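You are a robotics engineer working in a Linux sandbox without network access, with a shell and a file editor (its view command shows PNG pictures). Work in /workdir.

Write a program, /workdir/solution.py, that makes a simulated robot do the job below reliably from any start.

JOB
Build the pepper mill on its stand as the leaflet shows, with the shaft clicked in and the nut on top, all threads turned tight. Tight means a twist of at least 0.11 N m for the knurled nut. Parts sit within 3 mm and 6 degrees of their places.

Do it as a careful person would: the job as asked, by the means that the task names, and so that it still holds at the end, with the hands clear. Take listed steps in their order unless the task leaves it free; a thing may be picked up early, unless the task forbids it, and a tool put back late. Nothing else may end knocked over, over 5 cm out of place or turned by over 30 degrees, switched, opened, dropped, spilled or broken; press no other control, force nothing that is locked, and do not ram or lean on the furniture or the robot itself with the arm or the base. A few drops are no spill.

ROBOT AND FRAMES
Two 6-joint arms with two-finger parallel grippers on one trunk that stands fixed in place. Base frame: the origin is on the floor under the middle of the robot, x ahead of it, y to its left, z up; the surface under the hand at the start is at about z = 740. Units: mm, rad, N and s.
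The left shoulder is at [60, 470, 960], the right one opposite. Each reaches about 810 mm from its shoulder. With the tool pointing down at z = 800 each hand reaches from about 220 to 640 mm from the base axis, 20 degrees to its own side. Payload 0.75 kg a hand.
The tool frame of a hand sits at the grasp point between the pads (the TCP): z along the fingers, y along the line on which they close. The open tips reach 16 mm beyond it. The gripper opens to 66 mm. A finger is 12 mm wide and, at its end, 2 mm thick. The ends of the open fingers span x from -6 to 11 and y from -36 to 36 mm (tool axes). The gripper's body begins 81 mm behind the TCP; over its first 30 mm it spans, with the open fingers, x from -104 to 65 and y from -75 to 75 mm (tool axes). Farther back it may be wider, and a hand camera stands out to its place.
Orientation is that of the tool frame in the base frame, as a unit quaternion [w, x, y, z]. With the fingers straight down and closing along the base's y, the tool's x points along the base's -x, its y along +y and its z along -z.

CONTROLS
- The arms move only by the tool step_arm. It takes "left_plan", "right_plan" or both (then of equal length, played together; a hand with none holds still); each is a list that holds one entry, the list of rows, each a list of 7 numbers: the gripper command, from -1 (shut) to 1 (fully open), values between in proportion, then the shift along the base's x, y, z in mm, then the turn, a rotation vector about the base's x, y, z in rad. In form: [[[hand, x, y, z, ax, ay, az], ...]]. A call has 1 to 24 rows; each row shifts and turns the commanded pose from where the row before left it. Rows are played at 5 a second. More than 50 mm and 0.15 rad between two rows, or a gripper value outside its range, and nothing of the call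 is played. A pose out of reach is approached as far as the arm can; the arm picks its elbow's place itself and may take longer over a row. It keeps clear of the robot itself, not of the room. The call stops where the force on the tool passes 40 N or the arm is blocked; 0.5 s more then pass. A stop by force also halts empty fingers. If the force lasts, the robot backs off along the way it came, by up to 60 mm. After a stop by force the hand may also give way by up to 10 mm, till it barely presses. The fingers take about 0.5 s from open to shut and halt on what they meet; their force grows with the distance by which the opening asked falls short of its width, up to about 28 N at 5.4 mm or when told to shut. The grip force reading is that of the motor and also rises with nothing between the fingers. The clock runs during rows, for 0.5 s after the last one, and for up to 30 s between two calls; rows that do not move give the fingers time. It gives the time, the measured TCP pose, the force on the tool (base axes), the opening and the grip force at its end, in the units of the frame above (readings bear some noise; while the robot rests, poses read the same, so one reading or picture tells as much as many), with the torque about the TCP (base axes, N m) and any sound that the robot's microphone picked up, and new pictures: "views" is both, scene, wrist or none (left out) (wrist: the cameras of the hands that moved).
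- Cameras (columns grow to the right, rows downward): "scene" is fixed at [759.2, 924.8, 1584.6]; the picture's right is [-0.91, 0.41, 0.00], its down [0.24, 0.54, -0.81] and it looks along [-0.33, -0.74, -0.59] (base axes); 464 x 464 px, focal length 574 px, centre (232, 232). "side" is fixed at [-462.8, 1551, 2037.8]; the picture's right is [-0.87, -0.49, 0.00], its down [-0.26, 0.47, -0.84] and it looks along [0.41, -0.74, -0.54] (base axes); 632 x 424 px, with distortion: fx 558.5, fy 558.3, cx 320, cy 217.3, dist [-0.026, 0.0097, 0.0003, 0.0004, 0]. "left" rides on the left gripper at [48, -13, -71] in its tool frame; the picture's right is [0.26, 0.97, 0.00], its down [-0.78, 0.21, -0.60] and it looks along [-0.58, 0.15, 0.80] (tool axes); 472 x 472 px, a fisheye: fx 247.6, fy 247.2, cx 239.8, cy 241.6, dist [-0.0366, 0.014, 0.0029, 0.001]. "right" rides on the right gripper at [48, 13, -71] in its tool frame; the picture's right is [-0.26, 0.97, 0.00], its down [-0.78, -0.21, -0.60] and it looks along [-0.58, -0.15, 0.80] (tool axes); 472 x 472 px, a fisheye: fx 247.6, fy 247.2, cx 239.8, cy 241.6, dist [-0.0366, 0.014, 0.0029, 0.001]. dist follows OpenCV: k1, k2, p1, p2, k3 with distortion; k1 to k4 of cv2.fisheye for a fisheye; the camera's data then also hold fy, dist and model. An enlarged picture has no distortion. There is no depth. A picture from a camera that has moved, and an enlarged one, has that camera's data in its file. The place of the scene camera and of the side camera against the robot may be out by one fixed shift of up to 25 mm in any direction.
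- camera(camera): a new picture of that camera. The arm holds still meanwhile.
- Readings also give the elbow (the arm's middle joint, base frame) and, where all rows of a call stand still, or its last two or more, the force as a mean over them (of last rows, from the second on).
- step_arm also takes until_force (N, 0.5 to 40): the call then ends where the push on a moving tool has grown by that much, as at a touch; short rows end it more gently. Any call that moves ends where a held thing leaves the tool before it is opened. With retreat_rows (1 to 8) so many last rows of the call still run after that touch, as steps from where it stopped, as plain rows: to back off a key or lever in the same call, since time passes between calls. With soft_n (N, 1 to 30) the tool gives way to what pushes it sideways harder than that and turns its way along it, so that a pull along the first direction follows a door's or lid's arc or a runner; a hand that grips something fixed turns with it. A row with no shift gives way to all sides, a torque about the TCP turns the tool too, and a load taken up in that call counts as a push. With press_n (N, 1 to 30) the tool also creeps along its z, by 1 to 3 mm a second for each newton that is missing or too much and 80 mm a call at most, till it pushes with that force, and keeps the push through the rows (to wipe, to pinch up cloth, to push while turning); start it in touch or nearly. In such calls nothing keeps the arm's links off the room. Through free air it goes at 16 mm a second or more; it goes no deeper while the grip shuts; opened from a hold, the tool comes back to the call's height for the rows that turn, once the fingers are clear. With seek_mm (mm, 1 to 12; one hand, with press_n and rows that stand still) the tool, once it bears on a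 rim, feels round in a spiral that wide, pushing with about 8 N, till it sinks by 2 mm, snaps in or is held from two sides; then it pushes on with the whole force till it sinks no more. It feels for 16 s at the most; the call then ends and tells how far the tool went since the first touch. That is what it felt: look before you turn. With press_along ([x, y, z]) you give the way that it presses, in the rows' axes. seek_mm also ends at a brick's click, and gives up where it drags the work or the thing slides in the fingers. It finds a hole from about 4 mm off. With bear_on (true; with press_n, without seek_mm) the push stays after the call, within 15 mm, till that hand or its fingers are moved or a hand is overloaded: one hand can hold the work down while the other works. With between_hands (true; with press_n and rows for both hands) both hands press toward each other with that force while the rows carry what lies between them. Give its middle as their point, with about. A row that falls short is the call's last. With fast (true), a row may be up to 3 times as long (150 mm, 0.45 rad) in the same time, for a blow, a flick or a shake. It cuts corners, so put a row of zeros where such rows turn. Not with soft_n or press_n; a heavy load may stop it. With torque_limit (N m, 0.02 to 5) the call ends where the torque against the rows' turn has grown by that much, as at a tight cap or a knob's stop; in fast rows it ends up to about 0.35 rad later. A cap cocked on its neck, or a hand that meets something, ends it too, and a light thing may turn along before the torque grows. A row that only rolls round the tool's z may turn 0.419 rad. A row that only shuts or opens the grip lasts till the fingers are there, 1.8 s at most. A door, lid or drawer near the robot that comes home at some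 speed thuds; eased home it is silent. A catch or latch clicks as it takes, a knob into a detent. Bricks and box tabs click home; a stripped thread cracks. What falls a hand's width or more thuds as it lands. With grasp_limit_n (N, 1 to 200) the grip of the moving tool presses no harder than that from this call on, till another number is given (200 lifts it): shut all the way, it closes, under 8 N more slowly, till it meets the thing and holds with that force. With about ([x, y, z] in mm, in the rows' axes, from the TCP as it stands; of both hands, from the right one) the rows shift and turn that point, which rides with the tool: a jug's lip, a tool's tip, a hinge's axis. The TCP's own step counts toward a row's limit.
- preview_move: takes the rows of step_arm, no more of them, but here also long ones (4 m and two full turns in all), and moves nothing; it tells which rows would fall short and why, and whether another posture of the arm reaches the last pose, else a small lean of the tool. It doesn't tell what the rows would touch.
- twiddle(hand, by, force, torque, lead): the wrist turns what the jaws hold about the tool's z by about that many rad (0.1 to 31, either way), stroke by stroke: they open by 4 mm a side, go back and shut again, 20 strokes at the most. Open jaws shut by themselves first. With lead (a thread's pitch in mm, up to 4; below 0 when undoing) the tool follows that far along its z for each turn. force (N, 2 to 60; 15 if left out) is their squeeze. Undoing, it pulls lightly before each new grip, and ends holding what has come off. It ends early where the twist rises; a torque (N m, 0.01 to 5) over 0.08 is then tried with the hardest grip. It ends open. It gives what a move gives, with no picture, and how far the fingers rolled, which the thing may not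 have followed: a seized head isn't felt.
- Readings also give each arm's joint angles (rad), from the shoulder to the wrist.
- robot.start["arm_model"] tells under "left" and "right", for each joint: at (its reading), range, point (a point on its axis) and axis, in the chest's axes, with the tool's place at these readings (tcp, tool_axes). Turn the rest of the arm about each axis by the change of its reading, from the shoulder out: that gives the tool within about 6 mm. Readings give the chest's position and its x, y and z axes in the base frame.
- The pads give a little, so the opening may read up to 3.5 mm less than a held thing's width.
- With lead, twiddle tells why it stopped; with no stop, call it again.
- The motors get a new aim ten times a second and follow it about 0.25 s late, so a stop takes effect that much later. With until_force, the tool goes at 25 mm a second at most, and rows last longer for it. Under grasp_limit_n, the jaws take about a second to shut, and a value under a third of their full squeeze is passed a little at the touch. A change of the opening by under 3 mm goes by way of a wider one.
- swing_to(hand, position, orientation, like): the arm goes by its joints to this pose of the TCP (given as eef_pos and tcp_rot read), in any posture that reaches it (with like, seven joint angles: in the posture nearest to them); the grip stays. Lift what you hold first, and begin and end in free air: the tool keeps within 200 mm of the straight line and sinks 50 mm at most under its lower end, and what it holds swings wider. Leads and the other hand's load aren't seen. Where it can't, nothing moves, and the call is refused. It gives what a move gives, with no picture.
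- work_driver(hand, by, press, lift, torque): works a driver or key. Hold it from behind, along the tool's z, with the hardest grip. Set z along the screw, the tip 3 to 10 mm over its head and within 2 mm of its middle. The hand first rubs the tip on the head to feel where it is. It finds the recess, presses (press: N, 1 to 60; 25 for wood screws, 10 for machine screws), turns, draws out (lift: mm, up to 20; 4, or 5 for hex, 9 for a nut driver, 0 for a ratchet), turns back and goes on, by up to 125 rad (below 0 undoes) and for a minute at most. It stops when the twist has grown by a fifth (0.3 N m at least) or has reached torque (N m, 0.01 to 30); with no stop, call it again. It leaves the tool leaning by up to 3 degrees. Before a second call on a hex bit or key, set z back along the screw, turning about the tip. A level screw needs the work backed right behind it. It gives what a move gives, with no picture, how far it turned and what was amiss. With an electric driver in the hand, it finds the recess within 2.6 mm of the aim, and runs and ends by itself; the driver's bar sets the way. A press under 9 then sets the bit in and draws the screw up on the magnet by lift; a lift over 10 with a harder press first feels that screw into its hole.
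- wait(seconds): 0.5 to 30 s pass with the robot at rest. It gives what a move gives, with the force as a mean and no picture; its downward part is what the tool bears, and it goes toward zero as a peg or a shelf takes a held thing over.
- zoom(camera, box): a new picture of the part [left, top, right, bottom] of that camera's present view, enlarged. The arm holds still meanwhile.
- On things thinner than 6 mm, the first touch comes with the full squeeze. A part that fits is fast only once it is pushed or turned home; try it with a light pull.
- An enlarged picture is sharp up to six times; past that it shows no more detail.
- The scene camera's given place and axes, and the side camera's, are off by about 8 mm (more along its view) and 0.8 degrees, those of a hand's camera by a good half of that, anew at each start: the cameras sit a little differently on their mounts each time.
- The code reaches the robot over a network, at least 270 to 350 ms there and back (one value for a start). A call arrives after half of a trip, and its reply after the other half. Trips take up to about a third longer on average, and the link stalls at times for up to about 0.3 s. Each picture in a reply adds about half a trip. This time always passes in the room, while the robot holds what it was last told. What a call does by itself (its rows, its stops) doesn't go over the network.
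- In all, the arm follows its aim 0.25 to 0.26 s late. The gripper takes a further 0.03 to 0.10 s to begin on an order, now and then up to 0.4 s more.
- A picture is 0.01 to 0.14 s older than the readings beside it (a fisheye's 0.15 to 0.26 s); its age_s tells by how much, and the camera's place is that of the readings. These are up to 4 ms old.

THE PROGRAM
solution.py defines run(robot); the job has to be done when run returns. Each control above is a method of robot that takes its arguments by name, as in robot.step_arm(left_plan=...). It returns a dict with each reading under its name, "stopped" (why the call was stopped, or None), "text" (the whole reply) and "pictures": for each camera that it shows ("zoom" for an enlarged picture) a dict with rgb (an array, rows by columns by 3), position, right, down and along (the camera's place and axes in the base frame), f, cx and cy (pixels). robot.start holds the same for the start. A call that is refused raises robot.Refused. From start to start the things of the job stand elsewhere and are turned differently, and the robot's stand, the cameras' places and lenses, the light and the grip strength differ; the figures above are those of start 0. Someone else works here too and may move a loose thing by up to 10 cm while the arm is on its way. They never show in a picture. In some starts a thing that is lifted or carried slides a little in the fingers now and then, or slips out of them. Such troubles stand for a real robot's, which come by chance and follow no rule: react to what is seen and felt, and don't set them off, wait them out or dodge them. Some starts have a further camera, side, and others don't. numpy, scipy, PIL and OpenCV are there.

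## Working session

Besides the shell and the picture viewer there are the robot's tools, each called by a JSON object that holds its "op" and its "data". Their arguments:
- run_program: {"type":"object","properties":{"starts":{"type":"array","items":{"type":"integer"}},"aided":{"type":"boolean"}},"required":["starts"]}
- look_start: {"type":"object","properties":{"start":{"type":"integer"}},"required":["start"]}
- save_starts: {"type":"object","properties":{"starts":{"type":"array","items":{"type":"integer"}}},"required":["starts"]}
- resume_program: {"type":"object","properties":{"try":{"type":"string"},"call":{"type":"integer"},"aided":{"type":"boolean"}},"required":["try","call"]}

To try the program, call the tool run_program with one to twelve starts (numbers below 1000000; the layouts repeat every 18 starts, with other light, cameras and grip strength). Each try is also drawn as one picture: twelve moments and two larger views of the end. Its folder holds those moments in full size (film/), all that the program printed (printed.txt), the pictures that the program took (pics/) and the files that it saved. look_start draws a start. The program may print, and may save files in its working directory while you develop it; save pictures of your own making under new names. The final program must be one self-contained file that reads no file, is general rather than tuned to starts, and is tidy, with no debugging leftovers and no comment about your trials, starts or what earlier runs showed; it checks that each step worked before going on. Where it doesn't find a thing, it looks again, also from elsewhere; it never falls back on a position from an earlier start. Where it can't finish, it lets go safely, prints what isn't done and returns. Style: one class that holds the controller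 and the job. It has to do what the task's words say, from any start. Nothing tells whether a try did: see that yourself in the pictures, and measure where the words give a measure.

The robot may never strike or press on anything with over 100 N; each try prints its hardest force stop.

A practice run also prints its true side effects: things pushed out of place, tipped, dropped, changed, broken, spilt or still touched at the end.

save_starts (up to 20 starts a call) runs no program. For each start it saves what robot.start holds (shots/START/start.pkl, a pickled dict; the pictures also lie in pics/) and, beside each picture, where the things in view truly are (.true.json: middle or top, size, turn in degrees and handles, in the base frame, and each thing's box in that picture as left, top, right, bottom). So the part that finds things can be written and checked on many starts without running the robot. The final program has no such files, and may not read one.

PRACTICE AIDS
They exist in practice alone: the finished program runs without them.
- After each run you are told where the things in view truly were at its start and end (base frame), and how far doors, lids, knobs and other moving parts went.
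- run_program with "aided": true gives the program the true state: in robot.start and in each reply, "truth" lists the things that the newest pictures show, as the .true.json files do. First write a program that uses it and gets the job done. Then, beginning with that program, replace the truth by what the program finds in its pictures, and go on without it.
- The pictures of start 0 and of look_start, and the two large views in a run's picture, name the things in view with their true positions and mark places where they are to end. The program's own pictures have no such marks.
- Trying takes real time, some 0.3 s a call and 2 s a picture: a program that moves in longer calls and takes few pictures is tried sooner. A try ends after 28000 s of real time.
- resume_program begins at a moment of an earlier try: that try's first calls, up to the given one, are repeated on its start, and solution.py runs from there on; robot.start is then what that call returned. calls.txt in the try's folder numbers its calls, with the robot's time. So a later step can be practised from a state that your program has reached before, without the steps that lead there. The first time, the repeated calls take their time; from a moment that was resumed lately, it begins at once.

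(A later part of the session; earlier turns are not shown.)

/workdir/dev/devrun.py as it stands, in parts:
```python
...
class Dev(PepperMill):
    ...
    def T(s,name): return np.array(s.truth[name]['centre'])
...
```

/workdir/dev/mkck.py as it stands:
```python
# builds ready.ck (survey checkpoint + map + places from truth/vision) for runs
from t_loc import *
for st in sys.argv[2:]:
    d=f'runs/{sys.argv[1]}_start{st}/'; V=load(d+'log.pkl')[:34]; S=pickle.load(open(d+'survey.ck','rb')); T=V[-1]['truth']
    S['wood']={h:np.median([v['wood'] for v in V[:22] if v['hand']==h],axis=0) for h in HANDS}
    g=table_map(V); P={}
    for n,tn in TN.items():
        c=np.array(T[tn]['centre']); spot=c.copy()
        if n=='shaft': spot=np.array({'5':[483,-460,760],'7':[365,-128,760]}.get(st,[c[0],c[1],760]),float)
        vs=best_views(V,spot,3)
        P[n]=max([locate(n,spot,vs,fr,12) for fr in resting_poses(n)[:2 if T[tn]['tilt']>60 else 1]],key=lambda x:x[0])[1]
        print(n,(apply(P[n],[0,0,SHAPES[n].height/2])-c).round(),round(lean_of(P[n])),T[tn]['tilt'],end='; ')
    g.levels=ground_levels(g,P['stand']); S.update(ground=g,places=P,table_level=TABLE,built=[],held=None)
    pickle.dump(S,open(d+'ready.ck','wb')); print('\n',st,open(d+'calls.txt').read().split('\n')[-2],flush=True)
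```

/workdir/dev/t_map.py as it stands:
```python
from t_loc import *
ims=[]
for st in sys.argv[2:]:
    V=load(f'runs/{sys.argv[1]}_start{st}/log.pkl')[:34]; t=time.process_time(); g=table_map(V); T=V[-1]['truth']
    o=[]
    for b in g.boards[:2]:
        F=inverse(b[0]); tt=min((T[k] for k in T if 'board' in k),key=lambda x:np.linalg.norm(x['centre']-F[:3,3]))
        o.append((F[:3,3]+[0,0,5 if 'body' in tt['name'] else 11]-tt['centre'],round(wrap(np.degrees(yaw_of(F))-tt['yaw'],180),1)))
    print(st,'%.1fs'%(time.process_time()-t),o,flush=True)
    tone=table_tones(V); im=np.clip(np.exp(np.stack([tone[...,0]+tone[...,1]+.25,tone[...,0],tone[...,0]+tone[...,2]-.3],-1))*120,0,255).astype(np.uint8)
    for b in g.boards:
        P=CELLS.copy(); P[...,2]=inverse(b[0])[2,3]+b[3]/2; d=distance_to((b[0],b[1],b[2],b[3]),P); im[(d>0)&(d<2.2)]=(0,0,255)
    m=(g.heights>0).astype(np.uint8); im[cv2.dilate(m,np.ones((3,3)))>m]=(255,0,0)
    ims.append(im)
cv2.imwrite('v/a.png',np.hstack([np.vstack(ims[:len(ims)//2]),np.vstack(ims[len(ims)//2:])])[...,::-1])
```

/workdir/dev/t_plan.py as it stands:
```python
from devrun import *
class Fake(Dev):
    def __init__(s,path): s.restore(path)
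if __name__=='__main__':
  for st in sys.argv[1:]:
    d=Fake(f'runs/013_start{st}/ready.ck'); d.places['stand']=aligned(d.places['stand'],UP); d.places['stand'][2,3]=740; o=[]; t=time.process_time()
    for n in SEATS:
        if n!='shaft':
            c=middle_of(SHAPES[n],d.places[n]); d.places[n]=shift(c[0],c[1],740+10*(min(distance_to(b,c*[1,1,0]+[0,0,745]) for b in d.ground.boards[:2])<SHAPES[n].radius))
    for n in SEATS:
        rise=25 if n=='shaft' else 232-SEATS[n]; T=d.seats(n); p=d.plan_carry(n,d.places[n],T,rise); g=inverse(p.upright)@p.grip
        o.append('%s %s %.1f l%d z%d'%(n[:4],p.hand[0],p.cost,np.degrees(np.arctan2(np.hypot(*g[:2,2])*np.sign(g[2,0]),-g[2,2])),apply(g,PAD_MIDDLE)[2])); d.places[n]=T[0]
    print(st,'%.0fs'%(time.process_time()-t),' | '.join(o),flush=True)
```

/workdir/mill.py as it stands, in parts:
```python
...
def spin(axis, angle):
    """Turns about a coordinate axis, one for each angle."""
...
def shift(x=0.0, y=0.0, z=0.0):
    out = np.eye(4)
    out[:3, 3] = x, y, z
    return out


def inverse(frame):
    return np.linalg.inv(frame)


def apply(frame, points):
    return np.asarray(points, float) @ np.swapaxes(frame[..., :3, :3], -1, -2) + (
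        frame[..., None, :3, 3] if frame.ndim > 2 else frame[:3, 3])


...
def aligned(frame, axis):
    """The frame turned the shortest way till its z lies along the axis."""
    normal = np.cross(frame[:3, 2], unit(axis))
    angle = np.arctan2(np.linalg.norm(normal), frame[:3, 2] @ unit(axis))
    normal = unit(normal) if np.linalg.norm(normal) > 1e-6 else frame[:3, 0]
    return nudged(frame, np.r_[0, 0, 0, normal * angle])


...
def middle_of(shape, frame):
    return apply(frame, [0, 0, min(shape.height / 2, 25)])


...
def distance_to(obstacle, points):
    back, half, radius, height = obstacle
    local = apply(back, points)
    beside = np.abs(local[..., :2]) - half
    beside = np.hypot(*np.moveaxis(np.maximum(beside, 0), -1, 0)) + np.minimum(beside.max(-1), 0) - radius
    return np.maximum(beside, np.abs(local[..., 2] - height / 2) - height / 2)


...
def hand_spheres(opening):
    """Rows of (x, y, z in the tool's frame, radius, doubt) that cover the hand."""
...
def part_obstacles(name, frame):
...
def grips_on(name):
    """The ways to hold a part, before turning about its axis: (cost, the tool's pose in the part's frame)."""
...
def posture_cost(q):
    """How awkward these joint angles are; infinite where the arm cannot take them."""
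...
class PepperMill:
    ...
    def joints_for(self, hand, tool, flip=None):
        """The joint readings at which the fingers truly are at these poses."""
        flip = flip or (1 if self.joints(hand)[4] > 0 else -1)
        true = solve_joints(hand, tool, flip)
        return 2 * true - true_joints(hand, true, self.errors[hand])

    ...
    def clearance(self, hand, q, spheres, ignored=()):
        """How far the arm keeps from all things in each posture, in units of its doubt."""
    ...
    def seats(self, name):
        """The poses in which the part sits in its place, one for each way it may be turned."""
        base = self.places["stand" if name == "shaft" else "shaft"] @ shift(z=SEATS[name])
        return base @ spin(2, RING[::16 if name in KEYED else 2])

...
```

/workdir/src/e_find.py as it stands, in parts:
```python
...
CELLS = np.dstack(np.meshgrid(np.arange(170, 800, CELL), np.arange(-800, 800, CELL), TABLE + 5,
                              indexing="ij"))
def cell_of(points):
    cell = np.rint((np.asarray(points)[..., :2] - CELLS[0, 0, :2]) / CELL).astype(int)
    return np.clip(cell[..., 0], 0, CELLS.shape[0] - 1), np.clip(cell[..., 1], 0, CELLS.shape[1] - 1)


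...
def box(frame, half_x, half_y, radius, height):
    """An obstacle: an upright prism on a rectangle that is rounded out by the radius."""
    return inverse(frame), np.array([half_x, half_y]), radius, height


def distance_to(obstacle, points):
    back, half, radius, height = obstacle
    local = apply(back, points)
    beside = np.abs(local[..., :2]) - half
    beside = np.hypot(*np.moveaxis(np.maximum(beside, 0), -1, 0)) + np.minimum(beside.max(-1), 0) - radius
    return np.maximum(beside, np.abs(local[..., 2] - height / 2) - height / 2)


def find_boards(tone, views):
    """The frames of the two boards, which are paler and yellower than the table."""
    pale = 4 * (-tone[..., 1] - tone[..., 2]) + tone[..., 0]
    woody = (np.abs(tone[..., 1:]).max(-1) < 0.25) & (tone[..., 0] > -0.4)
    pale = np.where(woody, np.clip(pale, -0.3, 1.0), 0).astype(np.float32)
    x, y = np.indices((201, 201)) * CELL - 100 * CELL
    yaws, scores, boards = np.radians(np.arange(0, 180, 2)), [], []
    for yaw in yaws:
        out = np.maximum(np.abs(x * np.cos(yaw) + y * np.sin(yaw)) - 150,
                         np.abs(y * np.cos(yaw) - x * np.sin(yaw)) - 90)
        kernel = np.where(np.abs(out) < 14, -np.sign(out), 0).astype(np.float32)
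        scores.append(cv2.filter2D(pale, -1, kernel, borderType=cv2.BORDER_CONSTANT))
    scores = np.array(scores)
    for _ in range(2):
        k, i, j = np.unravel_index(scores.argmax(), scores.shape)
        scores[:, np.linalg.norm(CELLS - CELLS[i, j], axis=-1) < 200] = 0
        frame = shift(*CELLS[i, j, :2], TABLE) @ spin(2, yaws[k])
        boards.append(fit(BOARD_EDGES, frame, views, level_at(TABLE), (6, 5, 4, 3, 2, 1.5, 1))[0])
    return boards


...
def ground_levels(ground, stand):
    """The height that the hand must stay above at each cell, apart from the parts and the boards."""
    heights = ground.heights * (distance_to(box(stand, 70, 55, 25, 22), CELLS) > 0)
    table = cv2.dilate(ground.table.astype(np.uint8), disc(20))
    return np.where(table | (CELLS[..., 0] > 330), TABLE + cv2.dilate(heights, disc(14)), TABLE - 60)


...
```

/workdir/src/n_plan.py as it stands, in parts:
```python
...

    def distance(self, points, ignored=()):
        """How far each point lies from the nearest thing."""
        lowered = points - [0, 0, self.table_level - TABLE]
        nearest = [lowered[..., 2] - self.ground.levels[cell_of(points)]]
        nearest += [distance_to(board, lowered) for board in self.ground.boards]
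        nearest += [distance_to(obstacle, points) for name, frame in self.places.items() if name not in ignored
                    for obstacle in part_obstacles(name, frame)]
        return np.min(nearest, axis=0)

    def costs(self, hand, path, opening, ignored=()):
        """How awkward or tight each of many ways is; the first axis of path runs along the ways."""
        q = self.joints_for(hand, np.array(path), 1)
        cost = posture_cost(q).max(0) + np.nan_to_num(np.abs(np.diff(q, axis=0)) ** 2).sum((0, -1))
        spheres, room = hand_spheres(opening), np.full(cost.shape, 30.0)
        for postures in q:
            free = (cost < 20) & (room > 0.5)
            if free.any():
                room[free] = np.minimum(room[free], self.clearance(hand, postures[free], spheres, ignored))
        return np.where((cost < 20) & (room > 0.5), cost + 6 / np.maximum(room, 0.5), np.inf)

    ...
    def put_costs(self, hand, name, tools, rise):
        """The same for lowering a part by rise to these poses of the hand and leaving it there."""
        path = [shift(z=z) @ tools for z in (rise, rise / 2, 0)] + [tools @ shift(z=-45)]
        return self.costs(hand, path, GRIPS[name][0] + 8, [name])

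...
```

```bash
cd /workdir; cat > dev/t_plan2.py <<'E'
from t_plan import *
for a in sys.argv[1:]:
    st,name,hand=a.split(':')
    d=Fake(f'runs/013_start{st}/ready.ck'); d.places['stand']=aligned(d.places['stand'],UP); d.places['stand'][2,3]=740
    for n in SEATS:
        if n!='shaft':
            c=middle_of(SHAPES[n],d.places[n]); d.places[n]=shift(c[0],c[1],740+10*(min(distance_to(b,c*[1,1,0]+[0,0,745]) for b in d.ground.boards[:2])<SHAPES[n].radius))
    for n in SEATS:
        if n==name: break
        d.places[n]=d.seats(n)[0]
    W=[w for c,w in grips_on(n) if abs(np.degrees(np.arctan2(w[0,2],-w[2,2]))-44)<.5][0]
    rise=232-SEATS[n]; print(a)
    for tag,tools,zs in(('put',shift(*d.seats(n)[0][:3,3])@spin(2,RING[::2])@W,(0,rise/2,rise)),('pick',d.places[n]@spin(2,RING[::2])@W,(0,25,70))):
        for k,t in enumerate(tools):
            q=d.joints_for(hand,np.array([shift(z=z)@t for z in zs]),1)
            if np.isfinite(q).all() and (np.abs(q[:,3])<2.8).any() and k%2==0: print(' ',tag,k*11.25,'post',posture_cost(q).round(1),'q3',q[:,3],'q4',q[:,4],'q5',q[:,5],'clear',d.clearance(hand,q,hand_spheres(GRIPS[n][0]+8),[n]).round(1))
E
python3 dev/t_plan2.py 9:ring:right 9:foot:left
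```

```text
9:ring:right
  put 0.0 post [0.4 0.2 0.2] q3 [-1.11 -0.91 -0.76] q4 [0.78 0.91 1.11] q5 [-0.97 -1.28 -1.55] clear [-17.1   3.1  15.1]
  put 22.5 post [1.3 0.7 0.2] q3 [-1.56 -1.05 -0.7 ] q4 [0.48 0.55 0.75] q5 [-0.87 -1.46 -1.89] clear [-17.1   3.1  15.1]
  put 45.0 post [5.8 inf 0.9] q3 [-2.5  -0.96 -0.28] q4 [0.26 0.17 0.45] q5 [-0.35 -1.92 -2.62] clear [-17.1   3.1  15.1]
  put 67.5 post [4.4 4.6 0.6] q3 [2.3  1.17 0.55] q4 [0.3  0.26 0.51] q5 [0.69 1.85 2.52] clear [-17.1   3.1  15.1]
  put 90.0 post [1.  0.5 0.2] q3 [1.53 1.13 0.84] q4 [0.55 0.64 0.83] q5 [1.06 1.54 1.93] clear [-17.1   3.1  15.1]
  put 112.5 post [0.4 0.3 0.2] q3 [1.13 0.97 0.86] q4 [0.86 1.   1.2 ] q5 [1.11 1.38 1.64] clear [-17.1   3.1  15.1]
  put 135.0 post [0.4 0.2 0.2] q3 [0.88 0.83 0.81] q4 [1.19 1.35 1.56] q5 [1.07 1.24 1.44] clear [-17.1   3.1  15.1]
  put 157.5 post [1.1 0.5 1.6] q3 [0.71 0.72 0.77] q4 [1.54 1.71 1.95] q5 [0.97 1.1  1.31] clear [-17.1   3.1  15.1]
  put 315.0 post [0.7 0.3 0.7] q3 [-0.64 -0.64 -0.67] q4 [1.45 1.62 1.85] q5 [-0.86 -0.99 -1.19] clear [-17.1   3.1  15.1]
  put 337.5 post [0.3 0.2 0.2] q3 [-0.83 -0.76 -0.72] q4 [1.11 1.27 1.47] q5 [-0.94 -1.13 -1.34] clear [-17.1   3.1  15.1]
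  pick 0.0 post [1.3 1.2 1.1] q3 [-2.12 -2.01 -1.74] q4 [0.75 0.69 0.61] q5 [ 0.04 -0.1  -0.45] clear [ 1.9 21.2 31.9]
  pick 22.5 post [2.8 2.7 2.8] q3 [-2.82 -2.78 -2.63] q4 [0.85 0.73 0.48] q5 [ 0.1   0.05 -0.12] clear [ 1.9 15.7 31.9]
  pick 45.0 post [2.6 2.4 2.5] q3 [2.78 2.73 2.52] q4 [0.83 0.72 0.49] q5 [0.03 0.1  0.35] clear [-0.1 13.4 28.4]
  pick 67.5 post [1.2 1.1 1. ] q3 [2.08 1.97 1.71] q4 [0.74 0.7  0.65] q5 [0.14 0.29 0.63] clear [-2.7 13.4 24.5]
  pick 90.0 post [0.6 0.5 0.4] q3 [1.46 1.37 1.23] q4 [0.78 0.79 0.85] q5 [0.38 0.49 0.71] clear [-3.2  9.4 20.4]
  pick 112.5 post [0.3 0.3 0.2] q3 [1.02 0.98 0.91] q4 [0.93 0.97 1.06] q5 [0.5  0.57 0.7 ] clear [-3.2  5.4 20.4]
  pick 135.0 post [0.2 0.1 0.1] q3 [0.73 0.71 0.68] q4 [1.11 1.16 1.25] q5 [0.51 0.55 0.62] clear [-0.3  7.3 20.4]
  pick 157.5 post [0.1 0.1 0.1] q3 [0.51 0.5  0.49] q4 [1.27 1.32 1.42] q5 [0.43 0.45 0.5 ] clear [ 1.1  9.  20.5]
  pick 180.0 post [0.1 0.1 0. ] q3 [0.31 0.31 0.31] q4 [1.4  1.45 1.55] q5 [0.3  0.31 0.34] clear [ 1.2  9.5 24. ]
  pick 202.5 post [0.1 0.  0. ] q3 [0.13 0.13 0.13] q4 [1.46 1.51 1.61] q5 [0.14 0.14 0.15] clear [ 0.4  9.  20.7]
  pick 225.0 post [0.1 0.  0. ] q3 [-0.06 -0.06 -0.06] q4 [1.46 1.51 1.6 ] q5 [-0.03 -0.04 -0.05] clear [-0.9  8.1 20.7]
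  pick 247.5 post [0.1 0.  0. ] q3 [-0.25 -0.24 -0.24] q4 [1.38 1.43 1.53] q5 [-0.19 -0.21 -0.23] clear [-3.2  9.4 17.3]
  pick 270.0 post [0.1 0.1 0.1] q3 [-0.44 -0.44 -0.42] q4 [1.24 1.29 1.39] q5 [-0.31 -0.34 -0.39] clear [-3.2  9.4 16.2]
  pick 292.5 post [0.1 0.1 0.1] q3 [-0.68 -0.66 -0.62] q4 [1.07 1.12 1.21] q5 [-0.37 -0.42 -0.5 ] clear [-2.6  9.4 21. ]
  pick 315.0 post [0.3 0.2 0.2] q3 [-0.99 -0.94 -0.86] q4 [0.89 0.93 1.01] q5 [-0.35 -0.42 -0.57] clear [ 0.6 13.4 28.4]
  pick 337.5 post [0.6 0.5 0.4] q3 [-1.46 -1.37 -1.2 ] q4 [0.76 0.77 0.81] q5 [-0.19 -0.32 -0.56] clear [ 1.9 15.9 30.8]
9:foot:left
  put 0.0 post [1.2 0.5 1.7] q3 [-0.89 -0.82 -0.76] q4 [1.08 1.23 1.46] q5 [-1.36 -1.54 -1.77] clear [-10.1   4.7  20.1]
  put 247.5 post [0.7 0.3 0.4] q3 [0.91 0.79 0.69] q4 [0.9  1.05 1.27] q5 [1.53 1.74 1.97] clear [-10.1   4.7  20.1]
  put 270.0 post [0.9 0.3 0.1] q3 [1.08 0.77 0.56] q4 [0.51 0.65 0.88] q5 [1.66 2.02 2.3 ] clear [-10.1   4.7  20.1]
  put 292.5 post [inf 2.5 2.4] q3 [0.98 0.3  0.16] q4 [0.14 0.34 0.63] q5 [2.1  2.79 2.95] clear [-10.1   4.7  20.1]
  put 315.0 post [3.8 1.  0.2] q3 [-1.18 -0.66 -0.42] q4 [0.29 0.44 0.7 ] q5 [-1.67 -2.22 -2.5 ] clear [-10.1   4.7  20.1]
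  put 337.5 post [0.6 0.3 0.2] q3 [-1.06 -0.85 -0.69] q4 [0.67 0.81 1.02] q5 [-1.46 -1.74 -2.  ] clear [-10.1   4.7  20.1]
  pick 0.0 post [5.9 6.  inf] q3 [-2.97 -2.92 -2.72] q4 [0.41 0.34 0.19] q5 [-0.04 -0.09 -0.29] clear [ 7.2 15.5 30.5]
  pick 22.5 post [1.6 1.6 1.4] q3 [-2.03 -1.9  -1.61] q4 [0.51 0.48 0.46] q5 [-0.5  -0.65 -0.96] clear [ 7.1 15.5 30.5]
  pick 45.0 post [0.6 0.5 0.4] q3 [-1.4  -1.33 -1.2 ] q4 [0.72 0.74 0.78] q5 [-0.73 -0.83 -1.  ] clear [ 7.1 15.4 30.4]
  pick 67.5 post [0.3 0.3 0.2] q3 [-1.02 -0.99 -0.94] q4 [0.99 1.02 1.09] q5 [-0.78 -0.83 -0.93] clear [ 7.1 15.4 30.4]
  pick 90.0 post [0.3 0.2 0.2] q3 [-0.77 -0.76 -0.74] q4 [1.28 1.32 1.39] q5 [-0.73 -0.76 -0.83] clear [ 7.  12.9 24. ]
  pick 112.5 post [0.5 0.4 0.3] q3 [-0.58 -0.58 -0.58] q4 [1.56 1.6  1.67] q5 [-0.61 -0.63 -0.68] clear [ 0.7  9.  24. ]
  pick 135.0 post [1.9 1.4 1.1] q3 [-0.4  -0.41 -0.42] q4 [1.81 1.85 1.92] q5 [-0.43 -0.45 -0.48] clear [ 0.7  9.  24. ]
  pick 157.5 post [inf inf  5.] q3 [-0.21 -0.21 -0.22] q4 [2.   2.04 2.12] q5 [-0.18 -0.19 -0.21] clear [ 8.1 14.6 24. ]
  pick 180.0 post [inf inf inf] q3 [0.02 0.02 0.02] q4 [2.06 2.09 2.17] q5 [0.13 0.13 0.13] clear [ 8.  18.7 31.4]
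  pick 202.5 post [inf 3.2 2.9] q3 [0.23 0.24 0.25] q4 [1.94 1.98 2.05] q5 [0.42 0.43 0.45] clear [ 8.  19.  31.4]
  pick 225.0 post [1.1 0.8 0.6] q3 [0.42 0.42 0.43] q4 [1.72 1.76 1.83] q5 [0.64 0.66 0.7 ] clear [ 8.  19.  33.6]
  pick 247.5 post [0.3 0.2 0.2] q3 [0.6  0.59 0.59] q4 [1.46 1.49 1.57] q5 [0.8  0.82 0.87] clear [10.7 19.  34. ]
  pick 270.0 post [0.2 0.2 0.2] q3 [0.8  0.79 0.76] q4 [1.17 1.21 1.28] q5 [0.89 0.93 1.01] clear [10.7 19.  34. ]
  pick 292.5 post [0.3 0.3 0.3] q3 [1.09 1.05 0.97] q4 [0.89 0.91 0.97] q5 [0.91 0.98 1.1 ] clear [10.7 19.  34. ]
  pick 315.0 post [0.8 0.7 0.6] q3 [1.55 1.46 1.28] q4 [0.63 0.63 0.66] q5 [0.81 0.92 1.14] clear [ 8.1 19.  34. ]
  pick 337.5 post [2.1 2.4 2.9] q3 [2.3  2.17 1.82] q4 [0.46 0.41 0.34] q5 [0.48 0.63 1.  ] clear [ 8.1 19.  30.5]
```

```bash
cd /workdir; python3 - <<'E'
s=open('/workdir/src/e_find.py').read()
s=s.replace("distance_to(box(stand, 70, 55, 25, 22), CELLS) > 0","distance_to(box(stand @ shift(z=-50), 70, 55, 25, 100), CELLS) > 0")
s=s.replace('''    return inverse(frame), np.array([half_x, half_y]), radius, height
''','''    corners = apply(frame, list(itertools.product(*[(-size, size) for size in (half_x + radius, half_y + radius)],
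                                                  (0, height))))
    return SimpleNamespace(back=inverse(frame), half=(half_x, half_y), radius=radius, height=height,
                           low=corners.min(0), high=corners.max(0))
''')
a=s.index('def distance_to'); b=s.index('def find_boards')
s=s[:a]+'''def distance_to(obstacle, points):
    local = apply(obstacle.back, points)
    x, y = (np.abs(local[..., k]) - obstacle.half[k] for k in range(2))
    beside = np.hypot(np.maximum(x, 0), np.maximum(y, 0)) + np.minimum(np.maximum(x, y), 0) - obstacle.radius
    return np.maximum(beside, np.abs(local[..., 2] - obstacle.height / 2) - obstacle.height / 2)


'''+s[b:]
open('/workdir/src/e_find.py','w').write(s)
s=open('/workdir/src/n_plan.py').read()
a=s.index('    def distance(self'); b=s.index('    def costs')
s=s[:a]+'''    def distance(self, points, ignored=()):
        """How far each point lies from the nearest thing, up to 90 mm."""
        flat = points.reshape(-1, 3)
        nearest = np.minimum(flat[:, 2] - self.ground.levels[cell_of(flat)] - (self.table_level - TABLE), 90)
        x, y, z = flat.T.copy()
        obstacles = [(board, self.table_level - TABLE) for board in self.ground.boards]
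        obstacles += [(obstacle, 0) for name, frame in self.places.items() if name not in ignored
                      for obstacle in part_obstacles(name, frame)]
        for obstacle, rise in obstacles:
            low, high = obstacle.low - 90, obstacle.high + 90
            close = np.flatnonzero((z < high[2]) & (y > low[1]) & (y < high[1]) & (x > low[0]) & (x < high[0]))
            nearest[close] = np.minimum(nearest[close], distance_to(obstacle, flat[close] - rise * UP))
        return nearest.reshape(points.shape[:-1])

'''+s[b:]
s=s.replace("path = [shift(z=z) @ tools for z in (rise, rise / 2, 0)] + [tools @ shift(z=-45)]","path = [tools @ shift(z=-45)] + [shift(z=z) @ tools for z in (0, rise / 2, rise)]")
s=s.replace("        for postures in q:\n","        for postures in q[np.argsort([tools[..., 2, 3].mean() for tools in path])]:\n")
open('/workdir/src/n_plan.py','w').write(s)
E
sed -i 's/inverse(b\[0\])/inverse(b.back)/g' dev/t_map.py; python3 dev/mkck.py 013 9 0 1 5 7 8 11 16 >/dev/null;  python3 dev/t_plan.py 9 0 1 5 7 8 11 16
```

```text
9 13s shaf r 2.5 l40 z48 | ring r 6.1 l42 z16 | spri r 5.3 l46 z17 | foot l 3.4 l45 z22 | band l 6.2 l44 z16 | wais l 3.4 l45 z21 | wind l 5.7 l42 z18 | shou l 4.9 l42 z16 | bush r 3.7 l11 z19 | plat r 3.7 l42 z18 | head l 3.8 l40 z19 | nut l 5.1 l42 z17
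0 6s shaf r 2.9 l40 z48 | ring r 6.3 l44 z17 | spri r 5.9 l45 z17 | foot l inf l-170 z24 | band r 7.7 l44 z16 | wais r 4.0 l45 z21 | wind l inf l-170 z17 | shou l inf l-170 z7 | bush r 3.9 l24 z20 | plat r 3.6 l42 z18 | head r 2.1 l42 z20 | nut r 4.8 l42 z17
1 11s shaf r 2.4 l40 z48 | ring r 5.1 l44 z17 | spri r 5.1 l45 z17 | foot l 4.4 l45 z22 | band r 6.1 l44 z16 | wais r 3.7 l45 z21 | wind l 3.8 l45 z17 | shou l 4.3 l44 z15 | bush r 2.5 l0 z19 | plat r 2.6 l0 z14 | head l 2.8 l45 z19 | nut r 4.7 l42 z17
5 4s shaf l inf l-99 z48 | ring r 8.4 l45 z18 | spri r 7.0 l46 z19 | foot l 6.4 l44 z22 | band l 6.4 l44 z15 | wais l 3.7 l54 z20 | wind l 5.2 l45 z19 | shou l 5.2 l42 z16 | bush r 4.8 l45 z22 | plat r 4.4 l44 z17 | head l 2.7 l44 z19 | nut r 7.0 l42 z17
7 9s shaf r 5.3 l62 z132 | ring l 6.6 l44 z17 | spri r 6.9 l44 z17 | foot l 3.5 l45 z22 | band l 7.3 l44 z17 | wais l 3.6 l45 z21 | wind l 4.7 l24 z17 | shou l 5.5 l42 z17 | bush r 8.1 l42 z23 | plat r 5.3 l42 z18 | head l 3.7 l40 z19 | nut r 5.7 l42 z17
8 10s shaf r 2.2 l40 z48 | ring r 10.3 l42 z16 | spri r 5.0 l46 z17 | foot l 4.1 l45 z22 | band r 7.3 l44 z16 | wais l 3.3 l54 z20 | wind l 4.4 l44 z17 | shou l 5.1 l42 z17 | bush r 2.4 l0 z19 | plat r 3.0 l42 z18 | head l 2.5 l42 z20 | nut r 5.0 l0 z13
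11 8s shaf r 3.4 l40 z48 | ring r 8.4 l42 z16 | spri r 25.6 l-24 z17 | foot l 3.6 l45 z22 | band l 5.8 l44 z15 | wais r 6.4 l44 z21 | wind l 4.0 l24 z15 | shou l 4.5 l42 z16 | bush r 4.5 l34 z21 | plat r 6.4 l42 z19 | head l 1.9 l42 z20 | nut r 6.8 l42 z18
16 11s shaf r 2.2 l40 z48 | ring r 6.0 l44 z17 | spri r 5.6 l46 z17 | foot l 4.6 l44 z22 | band l 8.1 l42 z16 | wais r 4.7 l45 z21 | wind l 3.6 l45 z17 | shou l 3.8 l42 z16 | bush r 3.8 l24 z20 | plat r 2.9 l42 z18 | head l 2.0 l40 z19 | nut r 4.3 l42 z17/workdir/mill.py:1368: RuntimeWarning: Mean of empty slice.
  for postures in q[np.argsort([tools[..., 2, 3].mean() for tools in path])]:
numpy/_core/_methods.py:144: RuntimeWarning: invalid value encountered in scalar divide
  ret = ret.dtype.type(ret / rcount)
```

```bash
cd /workdir && wc -l src/*.py dev/*.py && cat src/a_geo.py src/b_cal.py
```

```text
   232 src/a_geo.py
   103 src/b_cal.py
   262 src/c_shape.py
    52 src/d_parts.py
   388 src/e_find.py
    81 src/f_plan.py
   219 src/m_ctl.py
   105 src/n_plan.py
    91 src/o_pick.py
    41 src/p_put.py
    69 dev/ba.py
    62 dev/base.py
     9 dev/crop.py
    44 dev/devrun.py
    17 dev/fing.py
    12 dev/fits.py
    27 dev/fric.py
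    37 dev/kfit.py
    27 dev/kin.py
    12 dev/lay.py
     7 dev/lib.py
    14 dev/mkck.py
    10 dev/ortho.py
    18 dev/ov.py
    17 dev/ov2.py
    62 dev/prof.py
    31 dev/prof2.py
    45 dev/prof3.py
    14 dev/sheet.py
    11 dev/show.py
    15 dev/t_b.py
    20 dev/t_cal.py
    22 dev/t_cal2.py
    12 dev/t_dbg.py
    10 dev/t_id.py
    19 dev/t_loc.py
    15 dev/t_map.py
     8 dev/t_map2.py
    11 dev/t_meas.py
     7 dev/t_meas2.py
    13 dev/t_plan.py
    16 dev/t_plan2.py
     7 dev/t_spr.py
     4 dev/t_wood.py
    53 dev/tour.py
  2351 total
"""Builds the pepper mill with two soft arms and their hand cameras.

Lengths are in mm. A pose is a 4 x 4 matrix in the base frame.
"""
import itertools
from types import SimpleNamespace

import cv2
import numpy as np
from scipy import ndimage
from scipy.spatial import ConvexHull
from scipy.spatial.transform import Rotation

HANDS = ("left", "right")
OTHER = {"left": "right", "right": "left"}
SIDE = {"left": -1.0, "right": 1.0}
UP = np.array([0.0, 0.0, 1.0])

# ------------------------------------------------------------------ geometry


def unit(v):
    v = np.asarray(v, float)
    return v / (np.linalg.norm(v, axis=-1, keepdims=True) + 1e-12)


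def pose(place=(0, 0, 0), turn=(0, 0, 0)):
    """The pose with this place and this rotation vector."""
    out = np.eye(4)
    out[:3, :3] = cv2.Rodrigues(np.array(turn, float))[0]
    out[:3, 3] = place
    return out


def turn_of(frame):
    return Rotation.from_matrix(frame[..., :3, :3]).as_rotvec()


def spin(axis, angle):
    """Turns about a coordinate axis, one for each angle."""
    angle = np.asarray(angle, float)
    out = np.zeros(angle.shape + (4, 4)) + np.eye(4)
    i, j = (axis + 1) % 3, (axis + 2) % 3
    out[..., i, i] = out[..., j, j] = np.cos(angle)
    out[..., j, i] = np.sin(angle)
    out[..., i, j] = -np.sin(angle)
    return out


def shift(x=0.0, y=0.0, z=0.0):
    out = np.eye(4)
    out[:3, 3] = x, y, z
    return out


def inverse(frame):
    return np.linalg.inv(frame)


def apply(frame, points):
    return np.asarray(points, float) @ np.swapaxes(frame[..., :3, :3], -1, -2) + (
        frame[..., None, :3, 3] if frame.ndim > 2 else frame[:3, 3])


def nudged(frame, step):
    """The frame shifted by step[:3] and turned about its own origin by step[3:]."""
    out = pose(turn=step[3:]) @ frame
    out[:3, 3] = frame[:3, 3] + step[:3]
    return out


def gap(start, end):
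    """The step that nudges start to end."""
    return np.r_[end[:3, 3] - start[:3, 3], turn_of(end @ inverse(start))]


def between(start, end, count):
    step = gap(start, end)
    return np.array([nudged(start, step * k / count) for k in range(1, count + 1)])


def aligned(frame, axis):
    """The frame turned the shortest way till its z lies along the axis."""
    normal = np.cross(frame[:3, 2], unit(axis))
    angle = np.arctan2(np.linalg.norm(normal), frame[:3, 2] @ unit(axis))
    normal = unit(normal) if np.linalg.norm(normal) > 1e-6 else frame[:3, 0]
    return nudged(frame, np.r_[0, 0, 0, normal * angle])


def lean_of(frame):
    return np.degrees(np.arccos(np.clip(frame[2, 2], -1, 1)))


def yaw_of(frame):
    return np.arctan2(frame[1, 0] - frame[0, 1], frame[0, 0] + frame[1, 1])


def wrap(angle, period=2 * np.pi):
    return (angle + period / 2) % period - period / 2


def skew(v):
    return np.cross(np.eye(3), v[..., None, :])


def hand_turn(heading, lean, camera_on_top=True):
    """Fingers down, then leant by so many degrees toward the heading (rad)."""
    down = spin(2, heading) @ spin(1, np.pi - np.radians(lean))
    return down @ spin(2, np.pi) if camera_on_top else down


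# ------------------------------------------------------------------ the arms

UPPER_ARM = np.array([59.55, 0.0, 300.0])
FOREARM = 300.0
HAND_LENGTH = 199.7
JOINT_LOW = np.array([-3.054, -1.815, 0.035, -3.054, -1.832, -3.054])
JOINT_HIGH = np.array([3.054, 1.221, 3.106, 3.054, 2.199, 3.054])
MAX_OPENING = 66.0


def shoulder_of(hand):
    return np.array([60.0, -470.0 * SIDE[hand], 960.0])


def links(hand, q):
    """Frames of the upper arm, the forearm, the wrist and the tool."""
    q = np.asarray(q, float)
    side = SIDE[hand]
    upper = shift(*shoulder_of(hand)) @ spin(2, side * q[..., 0]) @ spin(1, q[..., 1])
    fore = upper @ shift(*UPPER_ARM) @ spin(1, q[..., 2])
    wrist = fore @ shift(z=FOREARM) @ spin(2, side * q[..., 3]) @ spin(1, q[..., 4])
    return upper, fore, wrist, wrist @ spin(2, side * q[..., 5]) @ shift(z=HAND_LENGTH)


def forward(hand, q):
    return links(hand, q)[3]


def solve_joints(hand, tool, flip):
    """Joint angles for tool poses, with the wrist bent as flip (1 or -1) says; NaN out of reach."""
    side, length = SIDE[hand], np.linalg.norm(UPPER_ARM)
    crank = np.arctan2(UPPER_ARM[0], UPPER_ARM[2])
    wrist = tool[..., :3, 3] - tool[..., :3, 2] * HAND_LENGTH - shoulder_of(hand)
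    cosine = ((wrist ** 2).sum(-1) - length ** 2 - FOREARM ** 2) / (2 * length * FOREARM)
    elbow = np.arccos(np.where(np.abs(cosine) < 1, cosine, np.nan))
    lift = np.arctan2(np.hypot(wrist[..., 0], wrist[..., 1]), wrist[..., 2])
    lift = lift - np.arctan2(FOREARM * np.sin(elbow), length + FOREARM * np.cos(elbow))
    yaw = np.arctan2(wrist[..., 1], wrist[..., 0])
    rest = spin(1, -lift - elbow) @ spin(2, -yaw) @ tool
    return np.stack([
        side * yaw, lift - crank, elbow + crank,
        side * np.arctan2(flip * rest[..., 1, 2], flip * rest[..., 0, 2]),
        flip * np.arccos(np.clip(rest[..., 2, 2], -1, 1)),
        side * np.arctan2(flip * rest[..., 2, 1], -flip * rest[..., 2, 0])], -1)


def within_range(q, margin=0.08):
    return ((q > JOINT_LOW + margin) & (q < JOINT_HIGH - margin)).all(-1)


def loads(hand, q):
    """The lever of the hand's weight about each joint, in units of 100 mm."""
    upper, fore, wrist, tool = links(hand, q)
    weight = tool[..., :3, 3] - 100 * tool[..., :3, 2] - 30 * tool[..., :3, 0]
    hinges = [(upper, 1), (fore, 1), (fore, 2), (wrist, 1), (tool, 2)]
    levers = [np.cross(weight - f[..., :3, 3], f[..., :3, k])[..., 2] / 100 for f, k in hinges]
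    return np.stack([0 * levers[0]] + levers, -1) * [1, 1, 1, SIDE[hand], 1, SIDE[hand]]


def dead_band(hand, q):
    """Middle and half width of the range in which each joint rests beside its command."""
    load = loads(hand, q)
    middle = load * [0, 4.4, 2.2, 2.0, 2.0, 2.0]
    half = np.abs(load) * [0, 3.9, 1.9, 0, 0, 0] + [2.3, 0, 0, 2.8, 4.0, 3.0]
    return middle / 1000, half / 1000


# ------------------------------------------------------------------ cameras


def camera_frame(picture):
    frame = np.eye(4)
    u, _, v = np.linalg.svd(np.stack([picture[k] for k in ("right", "down", "along")], 1))
    frame[:3, :3] = u @ v
    frame[:3, 3] = picture["position"]
    return frame


def fisheye_radius(angle, dist):
    return angle * (1 + sum(k * angle ** (2 * n + 2) for n, k in enumerate(dist)))


def project(view, points):
    """Pixels (column, row) of points in the base frame."""
    frame = view["frame"]
    local = (np.asarray(points, float) - frame[:3, 3]) @ frame[:3, :3]
    if view.get("model") == "fisheye":
        off = np.linalg.norm(local[..., :2], axis=-1, keepdims=True) + 1e-9
        angle = np.minimum(np.arctan2(off, local[..., 2:]), 1.5)
        flat = local[..., :2] / off * fisheye_radius(angle, view["dist"])
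    else:
        flat = local[..., :2] / np.maximum(local[..., 2:], 1e-3)
    return flat * [view["f"], view.get("fy", view["f"])] + [view["cx"] - 0.5, view["cy"] - 0.5]


def bearings(view, pixels):
    """Unit rays through pixels, in the camera's axes."""
    flat = np.asarray(pixels, float) - [view["cx"] - 0.5, view["cy"] - 0.5]
    flat = flat / [view["f"], view.get("fy", view["f"])]
    if view.get("model") != "fisheye":
        return unit(np.concatenate([flat, np.ones_like(flat[..., :1])], -1))
    radius = np.linalg.norm(flat, axis=-1, keepdims=True) + 1e-9
    angle = radius
    for _ in range(6):
        angle = angle * radius / fisheye_radius(angle, view["dist"])
    return np.concatenate([flat / radius * np.sin(angle), np.cos(angle)], -1)


def on_plane(view, pixels, height):
    """Where the rays through pixels meet the level plane at this height."""
    eye = view["frame"][:3, 3]
    rays = bearings(view, pixels) @ view["frame"][:3, :3].T
    return eye + rays * (height - eye[2]) / np.minimum(rays[..., 2:], -1e-3)


def sample(image, pixels):
    """The image's values at pixels (an array of rows by columns by 2)."""
    return cv2.remap(image, pixels.astype(np.float32), None, cv2.INTER_LINEAR,
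                     borderMode=cv2.BORDER_REPLICATE)


# ------------------------------------------------------------------ self-calibration

# An arm's errors: six joint zeros, the bend of five joints under load, the camera's mount.
ERROR_SPREAD = np.r_[np.radians([1, 1, 1, 3, 3, 3]), np.radians([0.05, 0.05, 0.1, 0.1, 0.1]),
                     4, 4, 4, np.radians([0.5, 0.5, 0.5])]


def true_joints(hand, q, errors):
    return q + errors[:6] + loads(hand, q) * np.r_[0, errors[6:11]]


def true_camera(view, errors):
    """Where a hand's camera was for this view, given the errors of its arm."""
    hand, q = view["hand"], view["q"]
    tool = forward(hand, true_joints(hand, q, errors))
    return tool @ nudged(inverse(forward(hand, q)) @ view["read"], errors[11:])


def feature_tracks(views):
    """Rows of (view, point, ray in the camera's axes) for spots that several views show."""
    sift, matcher = cv2.SIFT_create(900, contrastThreshold=0.012), cv2.BFMatcher()
    rays, marks = [], []
    for view in views:
        spots, mark = sift.detectAndCompute(cv2.cvtColor(view["rgb"], cv2.COLOR_RGB2GRAY), view["free"])
        rays.append(bearings(view, np.array([s.pt for s in spots]) - 0.25))
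        marks.append(np.sqrt(mark / mark.sum(1, keepdims=True)))
    group = {}

    def root(key):
        while group.setdefault(key, key) != key:
            key = group[key]
        return key

    for i, j in itertools.combinations(range(len(views)), 2):
        first, second = views[i]["read"], views[j]["read"]
        pairs = np.array([(a.queryIdx, a.trainIdx) for a, b in matcher.knnMatch(marks[i], marks[j], 2)
                          if a.distance < 0.8 * b.distance], int).reshape(-1, 2)
        a, b = rays[i][pairs[:, 0]], rays[j][pairs[:, 1]]
        normal = unit(np.cross(second[:3, 3] - first[:3, 3], a @ first[:3, :3].T))
        near = np.abs((normal * (b @ second[:3, :3].T)).sum(1)) < 0.2
        if near.sum() < 14:
            continue
        a, b = a[near], b[near]
        good = cv2.findEssentialMat(a[:, :2] / a[:, 2:], b[:, :2] / b[:, 2:], np.eye(3),
                                    cv2.USAC_DEFAULT, 0.999, 0.003)[1]
        if good is not None and good.sum() >= 12:
            for u, v in pairs[near][good[:, 0] > 0]:
                group[root((i, u))] = root((j, v))
    tracks = {}
    for key in list(group):
        tracks.setdefault(root(key), []).append(key)
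    tracks = [t for t in tracks.values() if len({i for i, _ in t}) == len(t)]
    return np.array([(i, n, *rays[i][u]) for n, t in enumerate(tracks) for i, u in t]).reshape(-1, 5)


def adjust_arms(views, tracks):
    """Bundle adjustment for both arms' errors.

    Gives the errors, their covariance, the points seen and how many of them fit each view.
    """
    seen, point = tracks[:, 0].astype(int), tracks[:, 1].astype(int)
    size, count = len(ERROR_SPREAD), point.max() + 1
    spread = np.tile(ERROR_SPREAD, 2)
    errors = np.zeros(2 * size)

    def per_point(values):
        total = np.zeros((count,) + values.shape[1:])
        np.add.at(total, point, values)
        return total

    weight = np.ones(len(tracks))
    for tolerance in (0.05, 0.03, 0.02, 0.012, 0.008, 0.005, 0.004, 0.003, 0.002, 0.002, 0.002):
        frames, slopes = np.zeros((len(views), 4, 4)), np.zeros((len(views), 6, 2 * size))
        for n, view in enumerate(views):
            own = HANDS.index(view["hand"]) * size + np.arange(size)
            frames[n] = true_camera(view, errors[own])
            for k, change in zip(own, np.diag(ERROR_SPREAD) * 0.01):
                slopes[n, :, k] = gap(frames[n], true_camera(view, errors[own] + change)) * 100
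        eyes = frames[seen, :3, 3]
        rays = np.einsum("nij,nj->ni", frames[seen, :3, :3], tracks[:, 2:])
        across = np.eye(3) - rays[:, :, None] * rays[:, None, :]
        reach = np.full(len(tracks), 500.0)
        for _ in range(3):
            pull = across * (weight / reach ** 2 + 1e-14)[:, None, None]
            points = np.linalg.solve(per_point(pull) + 1e-16 * np.eye(3), per_point(pull @ eyes[:, :, None]))[..., 0]
            reach = np.maximum(np.linalg.norm(points[point] - eyes, axis=1), 100)
            miss = unit(points[point] - eyes) - rays
            weight = 1 / (1 + (miss ** 2).sum(1) / tolerance ** 2) ** 2
        by_point = across / reach[:, None, None]
        by_error = -by_point @ slopes[seen, :3] + skew(rays) @ slopes[seen, 3:]
        trust = (weight / max(tolerance, 0.003) ** 2)[:, None, None]
        own = np.linalg.inv(per_point(by_point @ by_point * trust) + 1e-8 * np.eye(3))
        mixed = per_point(by_point @ by_error * trust)
        reduced = by_error - by_point @ (own @ mixed)[point]
        reduced, rest = [(x * np.sqrt(trust)).reshape(len(tracks) * 3, -1) for x in (reduced, miss[:, :, None])]
        covariance = np.linalg.inv(reduced.T @ reduced + np.eye(2 * size))
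        errors -= spread * (covariance @ (reduced.T @ rest[:, 0] + errors / spread))
    fits = weight > 0.25
    firm = np.bincount(point[fits], minlength=count) >= 3
    return (dict(zip(HANDS, errors.reshape(2, size))), covariance, points[firm],
            np.bincount(seen[fits], minlength=len(views)))
```

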